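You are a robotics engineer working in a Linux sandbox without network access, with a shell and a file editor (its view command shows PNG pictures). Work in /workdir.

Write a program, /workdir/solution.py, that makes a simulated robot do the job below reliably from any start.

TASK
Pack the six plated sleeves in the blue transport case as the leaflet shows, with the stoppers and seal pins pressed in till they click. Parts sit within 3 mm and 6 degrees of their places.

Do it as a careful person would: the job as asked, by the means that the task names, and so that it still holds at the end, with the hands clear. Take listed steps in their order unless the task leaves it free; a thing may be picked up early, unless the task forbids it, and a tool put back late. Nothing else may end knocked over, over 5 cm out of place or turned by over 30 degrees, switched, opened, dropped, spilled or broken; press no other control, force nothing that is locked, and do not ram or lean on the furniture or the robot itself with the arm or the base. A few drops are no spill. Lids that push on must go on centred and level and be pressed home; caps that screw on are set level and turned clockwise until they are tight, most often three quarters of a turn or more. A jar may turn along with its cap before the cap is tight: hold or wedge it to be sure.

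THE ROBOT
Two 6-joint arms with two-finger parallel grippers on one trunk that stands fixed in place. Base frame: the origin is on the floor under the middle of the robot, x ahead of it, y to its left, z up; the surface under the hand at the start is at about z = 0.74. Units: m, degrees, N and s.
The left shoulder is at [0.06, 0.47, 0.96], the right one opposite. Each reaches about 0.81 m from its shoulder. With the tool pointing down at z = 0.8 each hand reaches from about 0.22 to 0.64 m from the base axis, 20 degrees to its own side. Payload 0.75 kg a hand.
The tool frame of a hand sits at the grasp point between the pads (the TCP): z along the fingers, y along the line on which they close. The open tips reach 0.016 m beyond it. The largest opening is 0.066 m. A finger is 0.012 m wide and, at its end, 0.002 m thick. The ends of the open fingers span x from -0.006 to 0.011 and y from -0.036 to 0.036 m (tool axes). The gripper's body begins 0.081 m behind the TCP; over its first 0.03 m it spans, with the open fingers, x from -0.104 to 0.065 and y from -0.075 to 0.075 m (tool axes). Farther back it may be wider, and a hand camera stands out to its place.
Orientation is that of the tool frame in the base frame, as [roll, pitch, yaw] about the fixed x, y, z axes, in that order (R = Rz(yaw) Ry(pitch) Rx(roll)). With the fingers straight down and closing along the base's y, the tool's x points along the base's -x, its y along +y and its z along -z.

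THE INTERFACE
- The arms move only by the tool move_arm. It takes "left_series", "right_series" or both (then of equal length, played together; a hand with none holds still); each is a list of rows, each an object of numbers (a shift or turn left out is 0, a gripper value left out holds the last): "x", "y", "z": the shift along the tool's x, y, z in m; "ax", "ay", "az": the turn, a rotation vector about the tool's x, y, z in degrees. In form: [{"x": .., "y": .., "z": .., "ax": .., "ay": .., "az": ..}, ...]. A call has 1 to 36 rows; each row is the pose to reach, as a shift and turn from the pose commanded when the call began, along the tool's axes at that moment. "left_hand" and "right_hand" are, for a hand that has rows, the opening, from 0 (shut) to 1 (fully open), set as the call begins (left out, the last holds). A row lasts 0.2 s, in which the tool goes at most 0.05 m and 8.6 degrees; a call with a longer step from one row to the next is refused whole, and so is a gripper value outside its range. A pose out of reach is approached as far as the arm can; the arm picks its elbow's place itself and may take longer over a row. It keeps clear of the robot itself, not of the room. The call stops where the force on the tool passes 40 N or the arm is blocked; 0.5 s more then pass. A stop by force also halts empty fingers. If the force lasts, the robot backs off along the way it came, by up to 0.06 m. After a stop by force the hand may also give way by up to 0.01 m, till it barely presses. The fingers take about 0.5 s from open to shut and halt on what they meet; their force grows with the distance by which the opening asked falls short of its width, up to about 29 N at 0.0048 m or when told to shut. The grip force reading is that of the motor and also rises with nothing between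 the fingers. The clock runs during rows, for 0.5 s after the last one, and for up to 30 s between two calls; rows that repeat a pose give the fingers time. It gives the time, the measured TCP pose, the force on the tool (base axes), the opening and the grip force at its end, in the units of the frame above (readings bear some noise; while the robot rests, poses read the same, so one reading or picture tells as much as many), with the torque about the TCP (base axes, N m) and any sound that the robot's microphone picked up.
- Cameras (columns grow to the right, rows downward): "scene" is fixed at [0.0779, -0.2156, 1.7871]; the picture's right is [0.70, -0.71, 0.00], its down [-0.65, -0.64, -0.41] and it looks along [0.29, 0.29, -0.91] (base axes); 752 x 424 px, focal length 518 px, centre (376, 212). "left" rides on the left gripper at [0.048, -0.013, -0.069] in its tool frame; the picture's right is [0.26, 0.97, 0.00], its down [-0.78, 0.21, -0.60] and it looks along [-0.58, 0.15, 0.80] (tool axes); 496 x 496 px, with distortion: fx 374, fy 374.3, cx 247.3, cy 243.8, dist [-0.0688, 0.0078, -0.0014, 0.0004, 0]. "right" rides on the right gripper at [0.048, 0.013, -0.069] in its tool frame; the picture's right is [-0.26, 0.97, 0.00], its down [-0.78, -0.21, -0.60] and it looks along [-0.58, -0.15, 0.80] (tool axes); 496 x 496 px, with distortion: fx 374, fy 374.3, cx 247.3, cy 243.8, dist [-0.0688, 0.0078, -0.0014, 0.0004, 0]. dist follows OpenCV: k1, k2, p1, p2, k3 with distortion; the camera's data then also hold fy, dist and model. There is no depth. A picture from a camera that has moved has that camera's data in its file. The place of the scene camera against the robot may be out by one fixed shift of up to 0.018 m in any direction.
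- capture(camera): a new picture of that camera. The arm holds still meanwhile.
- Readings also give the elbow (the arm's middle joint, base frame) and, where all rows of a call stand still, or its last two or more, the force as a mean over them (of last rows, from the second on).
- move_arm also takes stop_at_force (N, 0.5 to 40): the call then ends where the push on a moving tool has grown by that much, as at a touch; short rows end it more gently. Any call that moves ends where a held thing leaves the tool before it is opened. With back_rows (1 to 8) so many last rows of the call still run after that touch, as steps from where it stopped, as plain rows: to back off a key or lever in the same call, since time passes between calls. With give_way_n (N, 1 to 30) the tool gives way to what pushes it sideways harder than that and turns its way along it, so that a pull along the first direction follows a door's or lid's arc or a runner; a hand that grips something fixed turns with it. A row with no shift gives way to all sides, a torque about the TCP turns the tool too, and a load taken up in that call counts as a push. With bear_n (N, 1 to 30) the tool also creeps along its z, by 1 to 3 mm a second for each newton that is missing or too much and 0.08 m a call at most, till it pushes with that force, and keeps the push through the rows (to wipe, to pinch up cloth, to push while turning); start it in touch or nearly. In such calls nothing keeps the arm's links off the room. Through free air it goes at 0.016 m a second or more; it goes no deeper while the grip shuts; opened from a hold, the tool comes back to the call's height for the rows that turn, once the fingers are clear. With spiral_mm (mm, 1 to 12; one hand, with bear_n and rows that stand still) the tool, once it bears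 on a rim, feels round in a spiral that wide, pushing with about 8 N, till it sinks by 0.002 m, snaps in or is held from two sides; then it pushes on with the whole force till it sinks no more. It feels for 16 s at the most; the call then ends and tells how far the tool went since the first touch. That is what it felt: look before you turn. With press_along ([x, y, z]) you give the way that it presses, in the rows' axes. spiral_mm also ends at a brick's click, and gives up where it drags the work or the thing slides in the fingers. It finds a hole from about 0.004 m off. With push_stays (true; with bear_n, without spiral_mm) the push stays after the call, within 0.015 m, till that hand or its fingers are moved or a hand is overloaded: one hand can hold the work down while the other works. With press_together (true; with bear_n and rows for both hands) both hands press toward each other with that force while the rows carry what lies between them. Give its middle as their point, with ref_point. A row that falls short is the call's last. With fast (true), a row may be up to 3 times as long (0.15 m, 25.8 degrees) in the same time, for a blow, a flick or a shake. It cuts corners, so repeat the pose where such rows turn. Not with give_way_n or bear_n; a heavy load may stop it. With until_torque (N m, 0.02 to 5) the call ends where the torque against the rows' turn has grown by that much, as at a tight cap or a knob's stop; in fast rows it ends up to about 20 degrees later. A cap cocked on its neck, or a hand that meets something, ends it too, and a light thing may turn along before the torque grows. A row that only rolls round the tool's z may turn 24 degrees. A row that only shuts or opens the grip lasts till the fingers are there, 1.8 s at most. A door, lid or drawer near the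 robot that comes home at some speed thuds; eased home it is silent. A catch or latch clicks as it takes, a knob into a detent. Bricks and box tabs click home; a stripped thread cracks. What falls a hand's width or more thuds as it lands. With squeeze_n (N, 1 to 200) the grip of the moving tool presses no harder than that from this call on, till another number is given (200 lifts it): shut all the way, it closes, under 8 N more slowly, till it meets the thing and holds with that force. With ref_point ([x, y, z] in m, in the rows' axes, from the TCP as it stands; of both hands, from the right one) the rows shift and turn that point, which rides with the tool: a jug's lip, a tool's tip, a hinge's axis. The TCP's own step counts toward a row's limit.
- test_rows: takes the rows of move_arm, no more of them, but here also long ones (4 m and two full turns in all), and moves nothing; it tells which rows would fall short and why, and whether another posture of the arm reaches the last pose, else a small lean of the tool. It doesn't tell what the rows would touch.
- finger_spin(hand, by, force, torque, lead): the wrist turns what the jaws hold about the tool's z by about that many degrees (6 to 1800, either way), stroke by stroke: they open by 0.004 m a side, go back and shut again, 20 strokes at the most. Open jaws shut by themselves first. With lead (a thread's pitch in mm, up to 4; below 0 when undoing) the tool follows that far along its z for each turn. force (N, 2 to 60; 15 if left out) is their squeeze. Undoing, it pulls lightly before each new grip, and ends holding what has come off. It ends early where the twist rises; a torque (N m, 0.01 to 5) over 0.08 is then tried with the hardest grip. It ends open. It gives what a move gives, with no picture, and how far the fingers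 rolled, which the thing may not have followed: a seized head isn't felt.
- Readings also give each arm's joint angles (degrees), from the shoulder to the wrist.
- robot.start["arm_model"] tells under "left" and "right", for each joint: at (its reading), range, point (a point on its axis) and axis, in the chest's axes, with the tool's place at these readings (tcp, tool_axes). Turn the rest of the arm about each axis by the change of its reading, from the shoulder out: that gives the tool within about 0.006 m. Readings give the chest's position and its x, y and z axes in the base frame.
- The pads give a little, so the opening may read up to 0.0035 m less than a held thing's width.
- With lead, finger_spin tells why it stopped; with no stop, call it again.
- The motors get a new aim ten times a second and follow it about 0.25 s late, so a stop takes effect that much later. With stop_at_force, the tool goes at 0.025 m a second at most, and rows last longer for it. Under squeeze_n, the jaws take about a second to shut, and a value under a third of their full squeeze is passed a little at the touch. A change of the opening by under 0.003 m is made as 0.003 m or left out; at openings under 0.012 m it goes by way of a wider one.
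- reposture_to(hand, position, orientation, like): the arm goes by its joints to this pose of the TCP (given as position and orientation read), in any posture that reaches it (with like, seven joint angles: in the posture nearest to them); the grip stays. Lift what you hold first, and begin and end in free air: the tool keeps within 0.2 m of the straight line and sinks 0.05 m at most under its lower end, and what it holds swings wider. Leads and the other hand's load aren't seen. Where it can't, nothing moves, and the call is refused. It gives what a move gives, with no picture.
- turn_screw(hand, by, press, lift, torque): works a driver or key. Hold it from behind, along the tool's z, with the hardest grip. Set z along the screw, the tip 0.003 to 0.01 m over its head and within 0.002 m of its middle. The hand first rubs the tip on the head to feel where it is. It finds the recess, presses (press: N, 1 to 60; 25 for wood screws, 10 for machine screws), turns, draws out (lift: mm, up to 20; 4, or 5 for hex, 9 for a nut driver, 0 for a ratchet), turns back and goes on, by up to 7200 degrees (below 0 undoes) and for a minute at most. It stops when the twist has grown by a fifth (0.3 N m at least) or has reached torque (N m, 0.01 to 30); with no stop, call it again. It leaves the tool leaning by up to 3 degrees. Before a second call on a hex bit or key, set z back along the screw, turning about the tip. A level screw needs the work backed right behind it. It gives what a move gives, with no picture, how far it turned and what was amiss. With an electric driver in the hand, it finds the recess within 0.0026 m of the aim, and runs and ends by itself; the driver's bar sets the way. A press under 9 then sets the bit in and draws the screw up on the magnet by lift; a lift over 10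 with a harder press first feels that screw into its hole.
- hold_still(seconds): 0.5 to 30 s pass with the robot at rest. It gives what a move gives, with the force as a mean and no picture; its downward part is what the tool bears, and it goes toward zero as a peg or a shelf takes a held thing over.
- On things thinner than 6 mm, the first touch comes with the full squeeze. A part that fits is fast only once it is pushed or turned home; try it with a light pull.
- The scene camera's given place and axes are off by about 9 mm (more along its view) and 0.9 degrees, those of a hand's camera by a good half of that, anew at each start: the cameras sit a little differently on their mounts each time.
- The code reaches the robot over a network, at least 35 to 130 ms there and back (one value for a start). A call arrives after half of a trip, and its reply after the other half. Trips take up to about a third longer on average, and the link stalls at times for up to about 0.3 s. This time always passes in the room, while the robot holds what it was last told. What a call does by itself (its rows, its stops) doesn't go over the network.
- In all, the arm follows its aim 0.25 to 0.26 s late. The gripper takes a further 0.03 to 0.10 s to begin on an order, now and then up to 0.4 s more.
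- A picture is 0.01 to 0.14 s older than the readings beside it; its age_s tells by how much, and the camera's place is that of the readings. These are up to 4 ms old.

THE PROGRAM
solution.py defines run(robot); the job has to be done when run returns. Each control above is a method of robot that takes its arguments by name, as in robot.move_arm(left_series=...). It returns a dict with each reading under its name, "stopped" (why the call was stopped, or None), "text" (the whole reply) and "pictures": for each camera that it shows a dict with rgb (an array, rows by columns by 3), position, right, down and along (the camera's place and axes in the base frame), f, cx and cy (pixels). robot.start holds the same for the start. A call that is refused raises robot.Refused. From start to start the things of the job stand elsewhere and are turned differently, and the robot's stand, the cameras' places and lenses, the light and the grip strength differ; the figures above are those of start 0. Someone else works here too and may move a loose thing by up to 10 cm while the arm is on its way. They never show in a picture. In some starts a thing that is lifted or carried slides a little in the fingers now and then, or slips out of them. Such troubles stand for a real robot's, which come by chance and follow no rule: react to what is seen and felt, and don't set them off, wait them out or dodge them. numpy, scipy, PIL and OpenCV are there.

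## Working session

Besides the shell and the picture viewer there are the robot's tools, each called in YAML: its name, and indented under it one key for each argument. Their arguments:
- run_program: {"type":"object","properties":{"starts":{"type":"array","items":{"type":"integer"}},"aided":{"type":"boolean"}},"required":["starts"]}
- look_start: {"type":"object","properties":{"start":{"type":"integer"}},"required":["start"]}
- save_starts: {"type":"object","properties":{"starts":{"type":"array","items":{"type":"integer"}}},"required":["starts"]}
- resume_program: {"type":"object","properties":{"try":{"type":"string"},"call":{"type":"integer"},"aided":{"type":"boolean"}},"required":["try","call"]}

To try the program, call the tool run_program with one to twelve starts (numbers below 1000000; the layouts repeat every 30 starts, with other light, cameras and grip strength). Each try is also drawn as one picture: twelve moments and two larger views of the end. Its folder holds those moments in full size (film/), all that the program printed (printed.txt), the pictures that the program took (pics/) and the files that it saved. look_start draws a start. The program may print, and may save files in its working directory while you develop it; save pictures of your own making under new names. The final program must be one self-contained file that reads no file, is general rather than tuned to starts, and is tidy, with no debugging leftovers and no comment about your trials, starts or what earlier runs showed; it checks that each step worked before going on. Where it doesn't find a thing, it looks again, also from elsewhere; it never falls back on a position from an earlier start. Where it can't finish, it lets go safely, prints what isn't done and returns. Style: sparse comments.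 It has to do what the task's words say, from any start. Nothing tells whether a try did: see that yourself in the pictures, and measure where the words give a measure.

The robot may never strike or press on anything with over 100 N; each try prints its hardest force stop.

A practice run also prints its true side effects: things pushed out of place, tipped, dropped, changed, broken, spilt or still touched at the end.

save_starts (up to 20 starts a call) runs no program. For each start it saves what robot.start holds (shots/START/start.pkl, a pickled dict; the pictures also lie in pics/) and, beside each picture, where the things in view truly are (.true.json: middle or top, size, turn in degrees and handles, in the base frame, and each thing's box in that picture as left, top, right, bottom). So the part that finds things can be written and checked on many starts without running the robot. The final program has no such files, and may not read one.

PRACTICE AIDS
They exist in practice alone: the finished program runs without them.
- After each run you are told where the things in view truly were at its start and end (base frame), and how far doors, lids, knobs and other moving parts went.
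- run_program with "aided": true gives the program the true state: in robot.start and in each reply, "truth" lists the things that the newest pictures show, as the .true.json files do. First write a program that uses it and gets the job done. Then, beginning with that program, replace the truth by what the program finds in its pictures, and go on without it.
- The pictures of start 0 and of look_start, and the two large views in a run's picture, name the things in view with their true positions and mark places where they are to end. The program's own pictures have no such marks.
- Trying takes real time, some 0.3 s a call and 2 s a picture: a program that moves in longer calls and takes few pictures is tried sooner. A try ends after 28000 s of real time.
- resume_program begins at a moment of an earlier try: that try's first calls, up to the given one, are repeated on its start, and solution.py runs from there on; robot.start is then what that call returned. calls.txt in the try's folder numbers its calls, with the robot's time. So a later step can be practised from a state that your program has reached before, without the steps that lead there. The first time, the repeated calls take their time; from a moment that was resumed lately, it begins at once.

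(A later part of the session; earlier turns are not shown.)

```bash
cd /workdir && wc -l src/*.py && cat mk.sh && cat src/a_geom.py src/b_arm.py
```

```text
   118 src/a_geom.py
   245 src/b_arm.py
   107 src/c_shapes.py
   328 src/d_vision.py
    81 src/dev.py
     6 src/e10.py
    16 src/e11.py
    21 src/e12.py
    18 src/e13.py
    83 src/e_space.py
   271 src/f_scene.py
   171 src/g_plan.py
   246 src/h_work.py
   395 src/i_job.py
  2106 total
#!/bin/bash
# mk.sh [experiment [run call]]
cd /workdir/src; cat [a-z]_*.py ${1:+dev.py $1.py} > ../solution.py
if [ -n "$1" ]; then python3 - "$2" "$3" >> ../solution.py <<'PY'
import sys,glob,pickle,base64
if sys.argv[1]:
    a,*b=sys.argv[1].split('_')
    m=pickle.load(open(glob.glob('/workdir/runs/%03d_*%s'%(int(a),'start'+b[0] if b else ''))[0]+'/log.pkl','rb'))['marks']; n=int(sys.argv[2])
    print('RESUME=(%d,%r)'%(n,base64.b64encode(pickle.dumps(m[n],2)).decode()))
else: print('RESUME=None')
PY
fi
python3 -m py_compile ../solution.py
"""Packs the plated sleeves into the transport case, step by step as the leaflet shows."""
import functools
import heapq

import cv2
import numpy as np
from scipy.optimize import least_squares
from scipy.spatial import ConvexHull
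from scipy.spatial.transform import Rotation

TABLE = 0.74
MM = 0.001
norm = np.linalg.norm


class Trouble(Exception):
    """A step could not be done."""


class Stuck(Trouble):
    """No grasp leads on from how things stand."""


class Missing(Trouble):
    """A search of the whole table was in vain."""


class Lost(Trouble):
    """A part is not where it was thought to be."""

    def __init__(self, part, dropped=False):
        super().__init__(f'the {part.shape.name} slipped from the hand' if dropped else f'lost sight of the {part.shape.name}')
        self.part, self.dropped = part, dropped


# ---------------------------------------------------------------- geometry

def pose(R=np.eye(3), p=(0, 0, 0)):
    R, p = np.asarray(R, float), np.asarray(p, float)
    T = np.zeros(np.broadcast_shapes(R.shape[:-2], p.shape[:-1]) + (4, 4))
    T[..., :3, :3], T[..., :3, 3], T[..., 3, 3] = R, p, 1
    return T


def shift(x=0, y=0, z=0):
    return pose(p=np.stack(np.broadcast_arrays(x, y, z), -1))


def turn(axis, degrees):
    a = np.radians(degrees)
    i, j = {'x': (1, 2), 'y': (2, 0), 'z': (0, 1)}[axis]
    T = np.tile(np.eye(4), np.shape(a) + (1, 1))
    T[..., i, i] = T[..., j, j] = np.cos(a)
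    T[..., j, i], T[..., i, j] = np.sin(a), -np.sin(a)
    return T


def inv(T):
    R = np.swapaxes(T[..., :3, :3], -1, -2)
    return pose(R, -(R @ T[..., :3, 3:])[..., 0])


def apply(T, X):
    X = np.asarray(X, float)
    if X.ndim == 1:
        return T[..., :3, :3] @ X + T[..., :3, 3]
    return X @ np.swapaxes(T[..., :3, :3], -1, -2) + T[..., None, :3, 3]


def twist(x):
    x = np.asarray(x, float)
    return pose(Rotation.from_rotvec(x[..., 3:]).as_matrix(), x[..., :3])


def untwist(T):
    return np.concatenate([T[..., :3, 3], Rotation.from_matrix(T[..., :3, :3]).as_rotvec()], -1)


def adjoint(T):
    A = np.kron(np.eye(2), T[:3, :3])
    A[:3, 3:] = np.cross(T[:3, 3], T[:3, :3].T).T
    return A


def spread(mm, degrees):
    """Covariance of a pose from its standard deviations."""
    return np.diag(np.r_[np.broadcast_to(mm, 3) * MM, np.radians(np.broadcast_to(degrees, 3))] ** 2)


def about(point, degrees):
    """A turn round the vertical through a point."""
    return pose(p=point) @ turn('z', degrees) @ pose(p=-np.asarray(point))


def on_table(x, y, yaw=0, z=0):
    return shift(x, y, TABLE + z) @ turn('z', yaw)


def yaw_of(T):
    return np.degrees(np.arctan2(T[..., 1, 0], T[..., 0, 0]))


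def lean_of(T):
    return np.degrees(np.arccos(np.clip(T[..., 2, 2], -1, 1)))


def wrap(degrees, period=360):
    return (degrees + period / 2) % period - period / 2


def grid(*axes):
    return [a.ravel() for a in np.meshgrid(*axes, indexing='ij')]


def aim(azimuth, tilt):
    """Tool pointing down, then swung by tilt towards azimuth, its camera behind."""
    return turn('z', azimuth) @ turn('y', 180 - np.asarray(tilt, float))


# ---------------------------------------------------------------- arms

LIMITS = np.array([[-170, 170], [-60, 70], [20, 160], [-105, 105], [7, 122], [-170, 170]], float)
STIFFNESS = np.array([1.5, 4.0, 4.0, 0.86, 1.6, 0.4])
FRICTION = np.array([0.11, 0.69, 0.28, 0.07, 0.07, 0.03])
OPENING, SHUT, STRETCHED = 0.066, 0.0008, 50


class Arm:
    """Kinematics, calibration and friction-compensated motion of one arm."""

    def __init__(self, robot, side):
        self.robot, self.side = robot, side
        self.sign = 1 if side == 'left' else -1
        model = robot.start['arm_model'][side]
        points = np.array(model['point'])
        self.shoulder = points[1] + robot.start['chest position']
        upper = points[3] - points[1]
        self.upper = norm(upper)
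        self.crank = np.degrees(np.arctan2(norm(upper[:2]), upper[2])) - model['at'][1]
        self.fore, self.hand = norm(points[5] - points[3]), norm(points[5] - model['tcp'])
        self.note(robot.start)
        self.mount = inv(self.fk(self.q)) @ camera_pose(robot.start['pictures'][side])
        self.calibrate(np.zeros(21))
        self.lag = np.array([-FRICTION, FRICTION])
        self.load, self.grasp, self.choice = None, None, None
        self.woods, self.parked, self.snaps = [], False, 0
        self.command, self.in_step = self.q + self.droop(self.q), False

    def calibrate(self, x):
        self.calibration, self.offset, self.flex = x, x[:6], x[18:]
        self.flange = twist(x[6:12])
        self.base = shift(*self.shoulder) @ twist(x[12:18]) @ shift(*-self.shoulder)

    def frames(self, q):
        q = np.moveaxis(np.asarray(q, float), -1, 0)
        f1 = shift(*self.shoulder) @ turn('z', q[0])
        f2 = f1 @ turn('y', q[1] + self.crank)
        f3 = f2 @ shift(z=self.upper) @ turn('y', q[2] - self.crank - 90)
        f4 = f3 @ shift(self.fore) @ turn('x', q[3])
        f5 = f4 @ turn('y', q[4])
        return f1, f2, f3, f4, f5, f5 @ turn('x', q[5]) @ shift(self.hand) @ turn('y', 90)

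    def fk(self, q):
        return self.frames(q)[5]

    def ik(self, T):
        w = T[..., :3, 3] - self.hand * T[..., :3, 2] - self.shoulder
        r, d = norm(w[..., :2], axis=-1), norm(w, axis=-1)
        a, b = self.upper, self.fore
        bend = np.arccos(np.clip((d * d - a * a - b * b) / (2 * a * b), -1, 1))
        rise = np.arctan2(r, w[..., 2]) - np.arctan2(b * np.sin(bend), a + b * np.cos(bend))
        q1, q2, q3 = np.degrees([np.arctan2(w[..., 1], w[..., 0]), rise, bend])
        q2, q3 = q2 - self.crank, q3 + self.crank
        W = inv(turn('z', q1) @ turn('y', q2 + q3 - 90)) @ T @ turn('y', -90)
        wrist = np.degrees([np.arctan2(W[..., 1, 0], -W[..., 2, 0]), np.arccos(np.clip(W[..., 0, 0], -1, 1)),
                            np.arctan2(W[..., 0, 1], W[..., 0, 2])])
        return np.stack([q1, q2, q3, *wrist], -1)

    def sag(self, q):
        error = np.zeros(np.shape(q)) + self.offset
        pitch = np.radians(np.cumsum(np.asarray(q)[..., [1, 2, 4]], -1))
        error[..., [1, 2, 4]] += self.flex * (np.sin(pitch) - [0.5, 0.9, 0.2])
        return error

    def tool(self, q=None):
        q = self.q if q is None else q
        return self.base @ self.fk(q + self.sag(q)) @ self.flange

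    def joints(self, T):
        q = self.ik(inv(self.base) @ T @ inv(self.flange))
        return q - self.sag(q - self.offset)

    def climb(self, T, heights):
        """Joint angles up from a pose, drawn towards the shoulder where the arm would stretch too far."""
        T, full = shift(z=heights) @ T, self.upper + self.fore
        wrist = T[:, :3, 3] - self.hand * T[:, :3, 2] - self.shoulder
        span = np.clip(norm(wrist[0]), 0.955 * full, 0.996 * full)
        excess = np.maximum(1 - np.sqrt(np.maximum(span ** 2 - wrist[:, 2] ** 2, 0)) / norm(wrist[:, :2], axis=1), 0)
        return np.clip(self.joints(shift(-wrist[:, 0] * excess, -wrist[:, 1] * excess) @ T), *LIMITS.T)

    def jacobian(self, q, point):
        """Motion of a point of the tool, in m and rad per rad."""
        frames = self.frames(q)
        axes = np.array([f[:3, k] for f, k in zip(frames, (2, 1, 1, 0, 1, 2))])
        at = apply(frames[5], point)
        return np.vstack([np.cross(axes, at - np.array([f[:3, 3] for f in frames])).T, axes.T])

    @staticmethod
    def slack(q):
        return np.minimum(q - LIMITS[:, 0], LIMITS[:, 1] - q).min(-1)

    def note(self, reply):
        get = lambda name: reply[f'{self.side}_{name}']
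        R = Rotation.from_euler('xyz', get('orientation'), degrees=True).as_matrix()
        self.q = self.ik(pose(R, get('position')))
        self.width, self.force = get('grip_width'), np.array(get('ft_force'))

    def droop(self, q):
        """The lead that the joints need to bear the arm and its load."""
        weight = self.load.shape.weight if self.load else 0
        own = np.array([0, -0.41 - 1.2 * np.sin(np.radians(q[1] + self.crank)), -0.44, 0, -0.09, -0.12])
        return own + weight * self.jacobian(q, (0, 0, 0))[2] / STIFFNESS

    def sync(self):
        """Gives the controller an absolute aim, so that its relative rows are known exactly."""
        T = self.fk(self.command)
        try:
            reply = self.robot.reposture_to(hand=self.side, position=T[:3, 3].tolist(), like=np.insert(self.command, 2, 0).tolist(),
                                            orientation=Rotation.from_matrix(T[:3, :3]).as_euler('xyz', degrees=True).tolist())
        except self.robot.Refused:
            return
        self.note(reply)
        self.in_step = not reply['stopped']

    def send(self, commands, width=None, **options):
        """Plays commanded joint angles as rows; tells whether all of them ran."""
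        rows, last = [], self.command
        for q in commands:
            fine = self.fk(np.linspace(last, q, 9))
            step = 8 * norm(untwist(inv(fine[:-1]) @ fine[1:]).reshape(8, 2, 3), axis=2).max(0)
            n = int(max(step[0] / 0.046, np.degrees(step[1]) / 8, abs(q - last).max() / 12)) + 1
            rows += list(np.linspace(last, q, n + 1)[1:])
            last = q
        if width is not None:
            options[f'{self.side}_hand'] = float(np.clip(width / OPENING, 0, 1))
        while rows:
            steps = untwist(inv(self.fk(self.command)) @ self.fk(rows[:36]))
            steps[:, 3:] = np.degrees(steps[:, 3:])
            n = max(1, int(np.cumprod(norm(steps[:, 3:], axis=1) < 150).sum()))
            series = [dict(zip(('x', 'y', 'z', 'ax', 'ay', 'az'), s.tolist())) for s in steps[:n]]
            reply = self.robot.move_arm(**{f'{self.side}_series': series}, **options)
            self.note(reply)
            self.snaps += 'snap' in reply['text']
            self.command, rows = rows[n - 1], rows[n:]
            short = reply['stopped'] or 'out of reach' in reply['text']
            if short:
                self.command, self.in_step = self.q if reply['stopped'] else self.q + self.droop(self.q), False
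            if self.load and (self.width < SHUT or 'left the tool' in reply['text']):
                part, self.load = self.load, None
                part.pose = self.tool() @ self.grasp
                raise Lost(part, dropped=True)
            if short:
                return False
        return True

    def follow(self, path, learn=True, wiggle=True, **options):
        """Runs through joint angles, leading each joint by its friction lag."""
        before, last, lead = self.q, self.q, self.command - self.q - self.droop(self.q)
        commands, way = [], np.zeros(6)
        for q in path:
            moves = abs(q - last) > 0.03
            way = np.where(moves, np.sign(q - last), way)
            lead = np.where(moves, np.where(way > 0, self.lag[1], self.lag[0]), lead)
            last = np.where(moves, q, last)
            commands.append(last + lead + self.droop(last))
        # A slight roll before the end makes the controller take even the smallest step.
        done = self.send(commands[:-1] + [commands[-1] + [0, 0, 0, 0, 0, 1.2 * wiggle]] + commands[-1:] * 2, **options)
        if done and learn:
            miss = np.where(way != 0, last - self.q, 0)
            slid = (way * (self.q - before) > 0.08) | (abs(last - before) > 1) | (way * miss > 0)
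            self.lag += np.clip(miss * slid, -0.5, 0.5) * np.where([way < 0, way > 0], 0.4, 0.15)
        return done

    def line(self, T, step=0.012, **options):
        """Straight move of the tool."""
        here = self.tool()
        d = untwist(inv(here) @ T)
        n = int(max(norm(d[:3]) / step, np.degrees(norm(d[3:])) / (step * 200))) + 1
        return self.follow(self.joints(here @ twist(np.outer(ease(n), d))), **options)

    def settle(self, T, point, mm=(0.45, 0.45, 1.2), degrees=0.8, tries=10):
        """Nudges the joints till a point of the tool and its turn are where T has them."""
        scale = np.r_[np.array(mm) * MM, np.radians(np.broadcast_to(degrees, 3))]
        for k in range(tries):
            here = self.tool()
            error = np.r_[apply(T, point) - apply(here, point), untwist(T @ inv(here))[3:]] / scale
            if abs(error).max() < 1 + 0.12 * k:
                break
            J = self.jacobian(self.q, point) * np.radians(1) / scale[:, None]
            cost = np.array([8, 12, 8, 1, 1, 1.]) ** 2 / max(1, abs(error).max() / 2) ** 2
            dq = np.linalg.solve(J.T @ J + np.diag(cost), J.T @ error)
            idle = abs(dq) < [0.05, 0.08, 0.06, 0.04, 0.04, 0.1]
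            dq = np.linalg.solve(J.T @ J + np.diag(cost + idle * 1e6), J.T @ error)
            if not self.follow([self.q + dq]):
                break
        dbg('    settle', k, error * scale * [1e3, 1e3, 1e3, 57, 57, 57])

    def height(self, T, point):
        return (apply(self.tool(), point) - apply(T, point))[2]

    def lower(self, T, point, step=0.004, force=5.5):
        """Comes down on a pose by short steps, so that any touch is light; gives the height left."""
        left, stalls, trim = self.height(T, point), 0, np.zeros(6)
        while left > MM and stalls < (1 if self.force[2] > force else 4):
            wanted = min(step, left)
            q = self.joints(shift(z=left - wanted) @ T)
            self.follow([q + trim], learn=False, wiggle=False)
            trim += 0.45 * (q - self.q)
            left, before = self.height(T, point), left
            stalls = stalls + 1 if before - left < 0.25 * wanted else 0
            dbg('    lower', (apply(self.tool(), point) - apply(T, point)) * 1e3, 'Fz', self.force[2])
        return left

    def press(self, point, depth):
        """Pushes a point of the tool straight down, harder step by step, till something snaps."""
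        start, trim = self.tool(), np.zeros(6)
        for force in np.arange(4, 36, 3):
            moved = apply(self.tool(), point) - apply(start, point)
            if self.snaps or norm(moved[:2]) > 0.004 or moved[2] < -depth:
                break
            wanted = self.joints(shift(z=moved[2]) @ start)
            trim += 0.7 * (wanted - self.q)
            load = -force * self.jacobian(self.q, point)[2] / STIFFNESS
            lead = self.droop(self.q) + self.lag.mean(0) + np.clip(load * 4, -1, 1) * (self.lag[1] - self.lag[0]) / 2
            if not self.send([np.clip(wanted + lead + load + trim, *LIMITS.T)] * 2):
                break
        dbg('    press', force, (apply(self.tool(), point) - apply(start, point)) * 1e3, 'F', self.force, self.snaps)
        self.send(np.linspace(self.command, self.q + self.droop(self.q) + self.lag.mean(0), 5)[1:])

    def grip(self, width, **options):
        return self.send([self.command] * 2, width, **options)


def folded(path, elbow):
    """A path that goes on to bend a stretched arm; shoulder and elbow never turn against each other, as their friction would read as a blow."""
    bend = elbow - path[-1, 2]
    for way in ([0, -0.67, 0, 0, 0.67, 0], [0, 0.15, 1, 0, -1.15, 0]) if bend > 2 else ():
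        path = np.vstack([path, path[-1] + np.outer(ease(int(bend / 2.5) + 1), way) * bend])
    return np.clip(path, *LIMITS.T)


def ease(n):
    """n or a few more fractions that rise gently from 0 to 1."""
    if n < 3:
        return np.arange(1, n + 1) / n
    speed = np.cumsum(np.r_[0.35, 0.7, np.ones(n - 1), 0.7, 0.35, 0.12])
    return speed / speed[-1]


def camera_pose(picture):
    axes = np.array([picture['right'], picture['down'], picture['along']]).T
    return pose(Rotation.from_matrix(axes).as_matrix(), picture['position'])
```

```bash
cd /workdir && cat src/e_space.py src/f_scene.py
```

```text
# ---------------------------------------------------------------- free space

MARGINS = np.array([1.5, 4, 8, 15]) * MM
CELL, ORIGIN, CELLS = 0.0015, np.array([0.0, -0.8]), (660, 1070)


def wire(solid, step):
    """Points along the edges of a solid with eight corners, ordered as box gives them."""
    pairs = [(i, i | bit) for i in range(8) for bit in (1, 2, 4) if not i & bit]
    return np.vstack([np.linspace(solid[i], solid[j], int(norm(solid[i] - solid[j]) / step) + 2) for i, j in pairs])


BLADE = wire(np.vstack([box((-1.6, 9), (0, 1.9), (16,)), box((-22, 21), (5.7, 26.2), (-41,))]), 4.5) * MM
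KNUCKLE = wire(box((-27, 31), (6, 28), (-62, -43)), 15) * MM
BODY = np.vstack([wire(box((-37, 41), 77, (-98, -68)), 20), wire(box((41, 66), 25, (-100, -70)), 25),
                  wire(box((-120, -37), 26, (-150, -92)), 28), wire(box(28, 28, (-230, -100)), 45)]) * MM


def hand_points(width):
    finger = np.vstack([BLADE, KNUCKLE]) + [0, width / 2, 0]
    return np.vstack(mirrored(finger, 1)), BODY


@functools.cache
def skin(shape, step=0.008):
    """Points that outline a shape closely enough for collision and sight tests."""
    points = []
    for solid in shape.solids + shape.plain:
        low, high = solid.min(0), solid.max(0)
        inside = np.array(grid(*[np.linspace(a, b, int((b - a) / 0.02) + 3)[1:-1] for a, b in zip(low[:2], high)], low[2:3])).T
        points += [wire(solid, step) if len(solid) == 8 else solid, inside]
    points = np.vstack(points)
    return points[np.unique(np.round(points / step * 1.5), axis=0, return_index=True)[1]]


class Terrain:
    """Height maps of the parts, grown by each of the margins, and a map of where things may be set down."""

    def __init__(self, parts, top=None):
        self.top = top
        self.maps = np.full((len(MARGINS),) + CELLS, TABLE + 0.0012, np.float32)
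        for part in parts:
            if part.patches is None or not np.array_equal(part.patches[0], part.pose):
                part.patches = part.pose.copy(), list(self.patches(part))
            for window, heights in part.patches[1]:
                self.maps[window] = np.maximum(self.maps[window], heights)

    @staticmethod
    def patches(part):
        for solid, planes in zip(part.shape.solids + part.shape.plain, part.shape.planes):
            corners, planes = apply(part.pose, solid), planes @ inv(part.pose)
            low, high = (np.clip((c[:2] - ORIGIN) / CELL, 0, CELLS).astype(int)
                         for c in (corners.min(0) - 0.022, corners.max(0) + 0.022))
            x, y = (ORIGIN[k] + CELL * np.arange(low[k], high[k], dtype=np.float32) for k in (0, 1))
            top = np.zeros((len(MARGINS), len(x), len(y)), np.float32) + corners[:, 2].max() + MARGINS[:, None, None]
            bottom = np.zeros_like(top)
            for a, b, c, d in planes:
                z = (MARGINS[:, None, None] - a * x[:, None] - b * y - d) / (c if abs(c) > 1e-4 else 1e-4)
                top, bottom = (np.minimum(top, z), bottom) if c > -1e-4 else (top, np.maximum(bottom, z))
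            yield np.s_[:, low[0]:high[0], low[1]:high[1]], np.where(top > bottom, top, 0)

    def room(self, poses, points):
        """For each pose, how many of the margins its points keep."""
        rooms, points = np.zeros(len(poses), int), np.c_[points, np.ones(len(points))].T.astype(np.float32)
        for k in range(0, len(poses), 200):
            x, y, z = (shift(*-ORIGIN) @ poses[k:k + 200])[:, :3].astype(np.float32).swapaxes(0, 1) @ points
            i, j = (np.clip(c / CELL + 0.5, 0, n - 1).astype(int) for c, n in zip((x, y), CELLS))
            rooms[k:k + 200] = (z > self.maps.reshape(len(MARGINS), -1).take(i * CELLS[1] + j, 1)).all(-1).sum(0)
        return rooms

    def bears(self, poses, points):
        cells = np.round((apply(poses, points) - GROUND[0, 0])[..., :2] / 0.004).astype(int)
        i, j = np.moveaxis(np.clip(cells, 0, np.array(self.top.shape) - 1), -1, 0)
        return self.top[i, j].all(-1)

    def hand_room(self, poses, width):
        fingers, body = hand_points(width)
        room = self.room(poses, body)
        room = np.where(room > 2, room, 0)
        room[room > 0] = np.minimum(room[room > 0], self.room(poses[room > 0], fingers))
        return room


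# ---------------------------------------------------------------- knowing the table

ON_TABLE = spread((10, 10, 0.6), (0.25, 0.25, 15))
IN_RACK = spread((3, 3, 0.5), (1.5, 1.5, 1))
UNSEEN = Part(Shape('anything', None, [box((100, 990), 790, (0, 110)), box((670, 990), 790, (0, 280))]), on_table(0, 0))
STAND = Part(Shape('stand', None, [box((0, 205), 790, (0, 85)), *mirrored(box((0, 140), (300, 640), (0, 125)), 1),
                                   *mirrored(box((0, 125), (405, 535), (0, 260)), 1)]), on_table(0, 0))
WANTED = {HOOD: 1, RACK: 1, BLOCK: 1, SLEEVE: 6, STOPPER: 6, PIN: 2, LONG: 1, SHORT: 2}


class Scene:
    """Where things are, and how to move the hands among them."""

    def __init__(self, robot):
        self.robot = robot
        self.arms = [Arm(robot, 'left'), Arm(robot, 'right')]
        self.parts, self.case, self.top = [UNSEEN], None, None
        self.sightings = []

    def all(self, shape):
        return [part for part in self.parts if part.shape is shape]

    def packed(self, shape):
        return [part for part in self.all(shape) if part.holder]

    def loose(self, shape):
        return [part for part in self.all(shape) if not part.holder]

    def held(self):
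        return [arm.load for arm in self.arms if arm.load]

    def others(self, *parts):
        return [part for part in self.parts if part not in parts and part is not UNSEEN]

    def terrain(self, *without):
        gone = [*without, *self.held()]
        return Terrain([STAND] + [part for part in self.parts if part not in gone and part.holder not in gone], self.top)

    def route(self, arm, T, terrain):
        """Joint angles up, across and down to a pose, no higher than is needed."""
        here = arm.tool()
        points = np.vstack(hand_points(arm.width) + ((apply(arm.grasp, skin(arm.load.shape)),) if arm.load else ()))
        for lift in (0, 0.01, 0.02, 0.035, 0.05, 0.07, 0.1, 0.13, 0.17, 0.22, 0.28):
            top = max(here[2, 3], T[2, 3]) + lift
            up, down = (arm.climb(P, np.linspace(0, top - P[2, 3], int((top - P[2, 3] + 0.014) / 0.015) + 1)) for P in (here, T))
            up, down = (folded(path, min(max(up[-1, 2], down[-1, 2]), STRETCHED)) for path in (up, down))
            span = max(abs(down[-1] - up[-1]) / [3, 3, 4, 6, 6, 7])
            across = up[-1] + np.outer(ease(int(span) + 1), down[-1] - up[-1])
            swept = arm.tool(np.linspace(up[-1], down[-1], 3 * int(span) + 2))
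            safe = norm((T - here)[:2, 3]) < 0.09 or apply(swept, points)[..., 2].min() > TABLE + 0.066
            if safe and terrain.room(swept, points).min() == len(MARGINS):
                break
        return [*up[1:], *across, *down[-2::-1]]

    def travel(self, arm, T, width=None):
        for other in self.arms:
            if other is not arm and not other.parked:
                self.park(other)
        arm.parked = False
        for _ in range(3):
            if arm.follow(self.route(arm, T, self.terrain()), learn=arm.in_step, width=width):
                return arm.in_step or arm.sync()
        raise Trouble(f'the {arm.side} arm is blocked')

    def park(self, arm):
        T = shift(*arm.shoulder[:2], 1.0) @ turn('z', -5 * arm.sign) @ shift(0.25) @ aim(0, 0)
        if arm.follow(self.route(arm, T, self.terrain()), learn=arm.in_step) and not arm.in_step:
            arm.sync()
        arm.parked = True

    def see(self, arm, of_fingers=False):
        view = View(arm, self.robot.capture(camera=arm.side)['pictures'][arm.side], of_fingers)
        if arm.load:
            arm.load.pose = arm.tool(view.q) @ arm.grasp
        return view

    def vantages(self, arm, part, turns, distances, width, where=None):
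        """Reachable, free tool poses that show a part: poses, shares in sight and distances."""
        points = apply(part.pose if where is None else where, skin(part.shape))
        points = points[::len(points) // 60 + 1]
        k, d, up, side = grid(range(len(turns)), distances, (-0.05, -0.25, -0.42), (-0.2, 0, 0.2))
        ray = np.c_[side, up, np.ones(len(up))]
        aimed = apply(arm.mount, ray / norm(ray, axis=1, keepdims=True) * d[:, None])
        T = shift(*points.mean(0)) @ pose(turns[k, :3, :3]) @ shift(*-aimed.T)
        q = arm.joints(T)
        keep = (arm.slack(q) > 4) & (q[:, 4] > 17)
        keep[keep] = self.terrain().hand_room(T[keep], width) == len(MARGINS)
        if arm.load and keep.any():
            keep[keep] = self.terrain().room(T[keep], apply(arm.grasp, skin(arm.load.shape))) == len(MARGINS)
        T, d = T[keep], d[keep]
        local = apply(inv(T), points).reshape(-1, 3)
        C = apply(inv(arm.mount), local)
        shown = (abs(C[:, :2]).max(1) < 0.62 * C[:, 2])
        screens = [Part(Shape('fingers', 'black', [s / MM for s in finger_solids(width)]), np.eye(4))]
        for screen in screens + ([Part(arm.load.shape, arm.grasp)] if arm.load else []):
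            shown[shown] = ~blocks(screen, arm.mount[:3, 3], local[shown], 0.001)
        shown = shown.reshape(len(T), len(points))
        best = np.argsort(d - shown.mean(1))[:max(40, len(turns))]
        for i in best:
            for other in self.others(part, arm.load):
                if other.holder is not part:
                    shown[i] &= ~blocks(other, apply(T[i] @ arm.mount, np.zeros(3)), points, 0)
        return T[best], shown[best].mean(1), d[best]

    def facing(self, arm, point):
        return np.degrees(np.arctan2(*(point - arm.shoulder)[1::-1]))

    def tour(self, arm, part, count, distances):
        """Views of a part from postures that differ as much as they can."""
        azimuth, tilt, lean, roll = grid((-30, 0, 30), (-15, 0, 15, 30, 45), (-10, 10), (-80, -40, 0, 40, 80, 130, -130))
        turns = aim(self.facing(arm, part.centre) + azimuth, tilt) @ turn('x', lean) @ turn('z', roll)
        T, shares, _ = self.vantages(arm, part, turns, distances, arm.width)
        T = T[shares >= 0.8 * shares.max(initial=0)]
        q, chosen = arm.joints(T) * [3, 2, 1.5, 1, 1.5, 0.8], [0]
        for _ in range(min(count, len(T)) - 1):
            chosen.append(norm(q[:, None] - q[chosen], axis=2).min(1).argmax())
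        for i in sorted(chosen[:len(T)], key=lambda i: q[i, 5]):
            self.travel(arm, T[i])
            yield self.see(arm)

    def overview(self, swing=0):
        views = []
        for arm in self.arms:
            for azimuth, r in ((10, 0.25), (-20, 0.25), (-48, 0.25), (-72, 0.3), (-55, 0.47), (-30, 0.45), (-5, 0.45)):
                T = shift(*arm.shoulder[:2], 1.0) @ turn('z', arm.sign * azimuth + swing / 3) @ shift(r) @ aim(swing, 0)
                self.travel(arm, T, None if arm.load else OPENING)
                views.append(self.see(arm))
        return views

    def learn_hands(self):
        for arm in self.arms:
            self.park(arm)
        for arm in self.arms:
            views = []
            for azimuth, width in ((-20, OPENING), (-5, 0.03), (10, 0.008), (-40, 0.045), (-60, OPENING)):
                self.travel(arm, shift(*arm.shoulder[:2], 0.95) @ turn('z', arm.sign * azimuth) @ shift(0.28) @ aim(0, -10), width)
                views.append((self.see(arm, of_fingers=True), arm.width))
            if not arm.woods or not find_mount(arm, views):
                raise Trouble(f'the {arm.side} camera shows no table or no fingers')

    def sight_case(self, view, rough=False):
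        """Adds a sighting of the case, if the view gives a good one."""
        where = self.case.pose
        if rough:
            signed = (view.score('blue', view.image) * view.free)[::2, ::2].astype(np.float32)
            uv = view.pixels(apply(view.from_world @ where, CASE.solids[0].mean(0)))
            guess = view.guess(CASE, pose(where[:3, :3]), uv, view.paint(CASE.solids, view.from_world @ where, 2).sum(), signed)
            where = guess[1] if guess else where
        fit = Fit(CASE, where, [view], [], where, spread(15, 4), (20, 10, 5, 3, 3), spread(0, 0))
        if fit.hits > 70 and fit.share > 0.7:
            self.sightings.append(sighting(view, fit))
            return fit

    def recalibrate(self, views):
        place, misses = calibrate(self.arms, self.sightings, [*self.case.pose[:2, 3], yaw_of(self.case.pose)])
        self.case.pose = on_table(*place)
        for view in views:
            view.update()
        return misses

    def learn_arms(self, views):
        """Calibrates the arms on the case; tells whether all sightings agree, as they do if it stood still."""
        def verify(view, where):
            fit = Fit(CASE, where, [view], [], where, spread((20, 20, 12), (3, 3, 10)), (20, 10, 5, 3))
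            return fit if fit.hits > 90 and fit.share > 0.7 and abs(fit.pose[2, 3] - TABLE) < 0.04 else None

        found = next(search(CASE, views, [], verify), None)
        if found is None:
            return False
        self.case, self.sightings = Part(CASE, on_table(*found.pose[:2, 3], yaw_of(found.pose))), []
        for arm in self.arms[::-1]:
            for view in self.tour(arm, self.case, 12, (0.24, 0.28, 0.33)):
                if self.sight_case(view, rough=True) and len(self.sightings) % 4 == 0:
                    self.recalibrate([])
            if sum(s[0] is arm for s in self.sightings) < 5:
                return False
        self.recalibrate(views)
        for view in views:
            self.sight_case(view)
        return np.percentile(self.recalibrate(views), 90) < 6

    def find_leaflet(self, views):
        (x, y, _), white, best = GROUND[100:].reshape(-1, 3).T, from_above(views, 'white')[100:], (0,)
        for yaw in range(-30, 31):
            u, v, _ = apply(turn('z', -yaw), np.c_[np.array(grid(range(-40, 41), range(-62, 63))).T * 4, np.zeros(81 * 125)]).T
            template = np.where((0 < u) & (abs(v) < 210), 1, -1) * (abs(u) < 24) * (abs(v) < 245)
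            match = cv2.filter2D(white, -1, template.reshape(81, 125).astype(np.float32), borderType=cv2.BORDER_CONSTANT)[:75]
            best = max(best, (match.max(), x[match.argmax()], y[match.argmax()], yaw))
        return [Part(LEAFLET, on_table(*best[1:]))] if best[0] > 500 else []

    def find_top(self, views):
        """Maps the table top, less a rim along its edges and round unknown things."""
        bare = cv2.medianBlur((from_above(views, 'wood', self.others()) > 0.8).astype(np.uint8), 9)
        self.top = cv2.distanceTransform(bare, cv2.DIST_L2, 3) * 0.004 > 0.026

    def settled_fit(self, shape, where, views, others, doubt=ON_TABLE):
        centre = apply(where, shape.centre)
        views = [v for v in views if norm(v.pose[:3, 3] - centre) < 0.6 and
                 v.shows(v.pixels(apply(v.from_world @ where, shape.corners))).any()]
        views = sorted(views, key=lambda v: norm(v.pose[:3, 3] - centre))[:6]
        return Fit(shape, where, views, others, shift(*centre), doubt) if views else None

    def discover(self, shape, views):
        """Adds the parts of a shape that are still missing and that the views show on the table."""
        known, found = self.others(), []

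        def rivals(where):
            return [part for part in found if norm(part.centre - apply(where, shape.centre)) < 0.022]

        def verify(_, where):
            fit = self.settled_fit(shape, where, views, known + [part for part in found if part not in rivals(where)])
            return fit if fit and fit.hits >= 16 and fit.share > 0.55 else None

        for fit in search(shape, views, known, verify):
            part, beaten = Part(shape, fit.pose), rivals(fit.pose)
            part.merit = fit.merit
            if all(rival.merit < part.merit for rival in beaten) and all(norm(part.centre - old.centre) > 0.015 for old in self.all(shape)):
                found = [other for other in found if other not in beaten] + [part]
        for part in sorted(found, key=lambda part: -part.merit)[:self.lacking(shape)]:
            if shape is SLEEVE and part.fallen and wrong_way_up(part, views, known + [other for other in found if other is not part]):
                part.pose = part.pose @ shift(*2 * shape.centre) @ UPSIDE_DOWN
            self.parts.append(part)

    def find_dividers(self, views):
        """Dividers are too thin to be searched for; they are tried in the slots of the rack."""
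        for rack in self.all(RACK):
            options = []
            for yaw in (0, 180):
                options.append([])
                for shape, slots in ((LONG, (0.035,)), (SHORT, (0, -0.035))):
                    places = [rack.pose @ turn('z', yaw) @ shift(0, y, 0.008) for y in slots]
                    fits = [self.settled_fit(shape, where, views, self.others(), IN_RACK) for where in places
                            if all(norm((part.pose - where)[:2, 3]) > 0.02 for part in self.loose(shape))]
                    fits = sorted((fit for fit in fits if fit and fit.hits > 15 and fit.share > 0.3), key=lambda fit: -fit.merit)
                    options[-1] += [(shape, fit) for fit in fits[:self.lacking(shape)]]
            best = max(options, key=lambda fits: sum(fit.hits - 0.3 * fit.sought for _, fit in fits))
            dbg('   dividers', [[(f.hits, f.sought) for _, f in o] for o in options])
            self.parts += [Part(shape, fit.pose) for shape, fit in best]

    def lacking(self, shape):
        return WANTED[shape] - len(self.all(shape))

    def take_stock(self, views):
        """Looks for whatever is missing; tells whether all is there."""
        for shape in WANTED:
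            if self.lacking(shape) and shape not in DIVIDERS:
                self.discover(shape, views)
        if any(map(self.lacking, DIVIDERS)):
            self.find_dividers(views)
        return not any(map(self.lacking, WANTED))

    def survey(self):
        self.learn_hands()
        for swing in (0, 30, -30, 0):
            views = self.overview(swing)
            if self.learn_arms(views):
                break
            dbg('TROUBLE calibration')
        else:
            raise Trouble('the cameras do not make out the case')
        self.parts += [self.case] + self.find_leaflet(views)
        for swing in (30, -30):
            if self.take_stock(views):
                break
            views += self.overview(swing)
        else:
            self.take_stock(views)
        self.parts.remove(UNSEEN)
        self.find_top(views)
```

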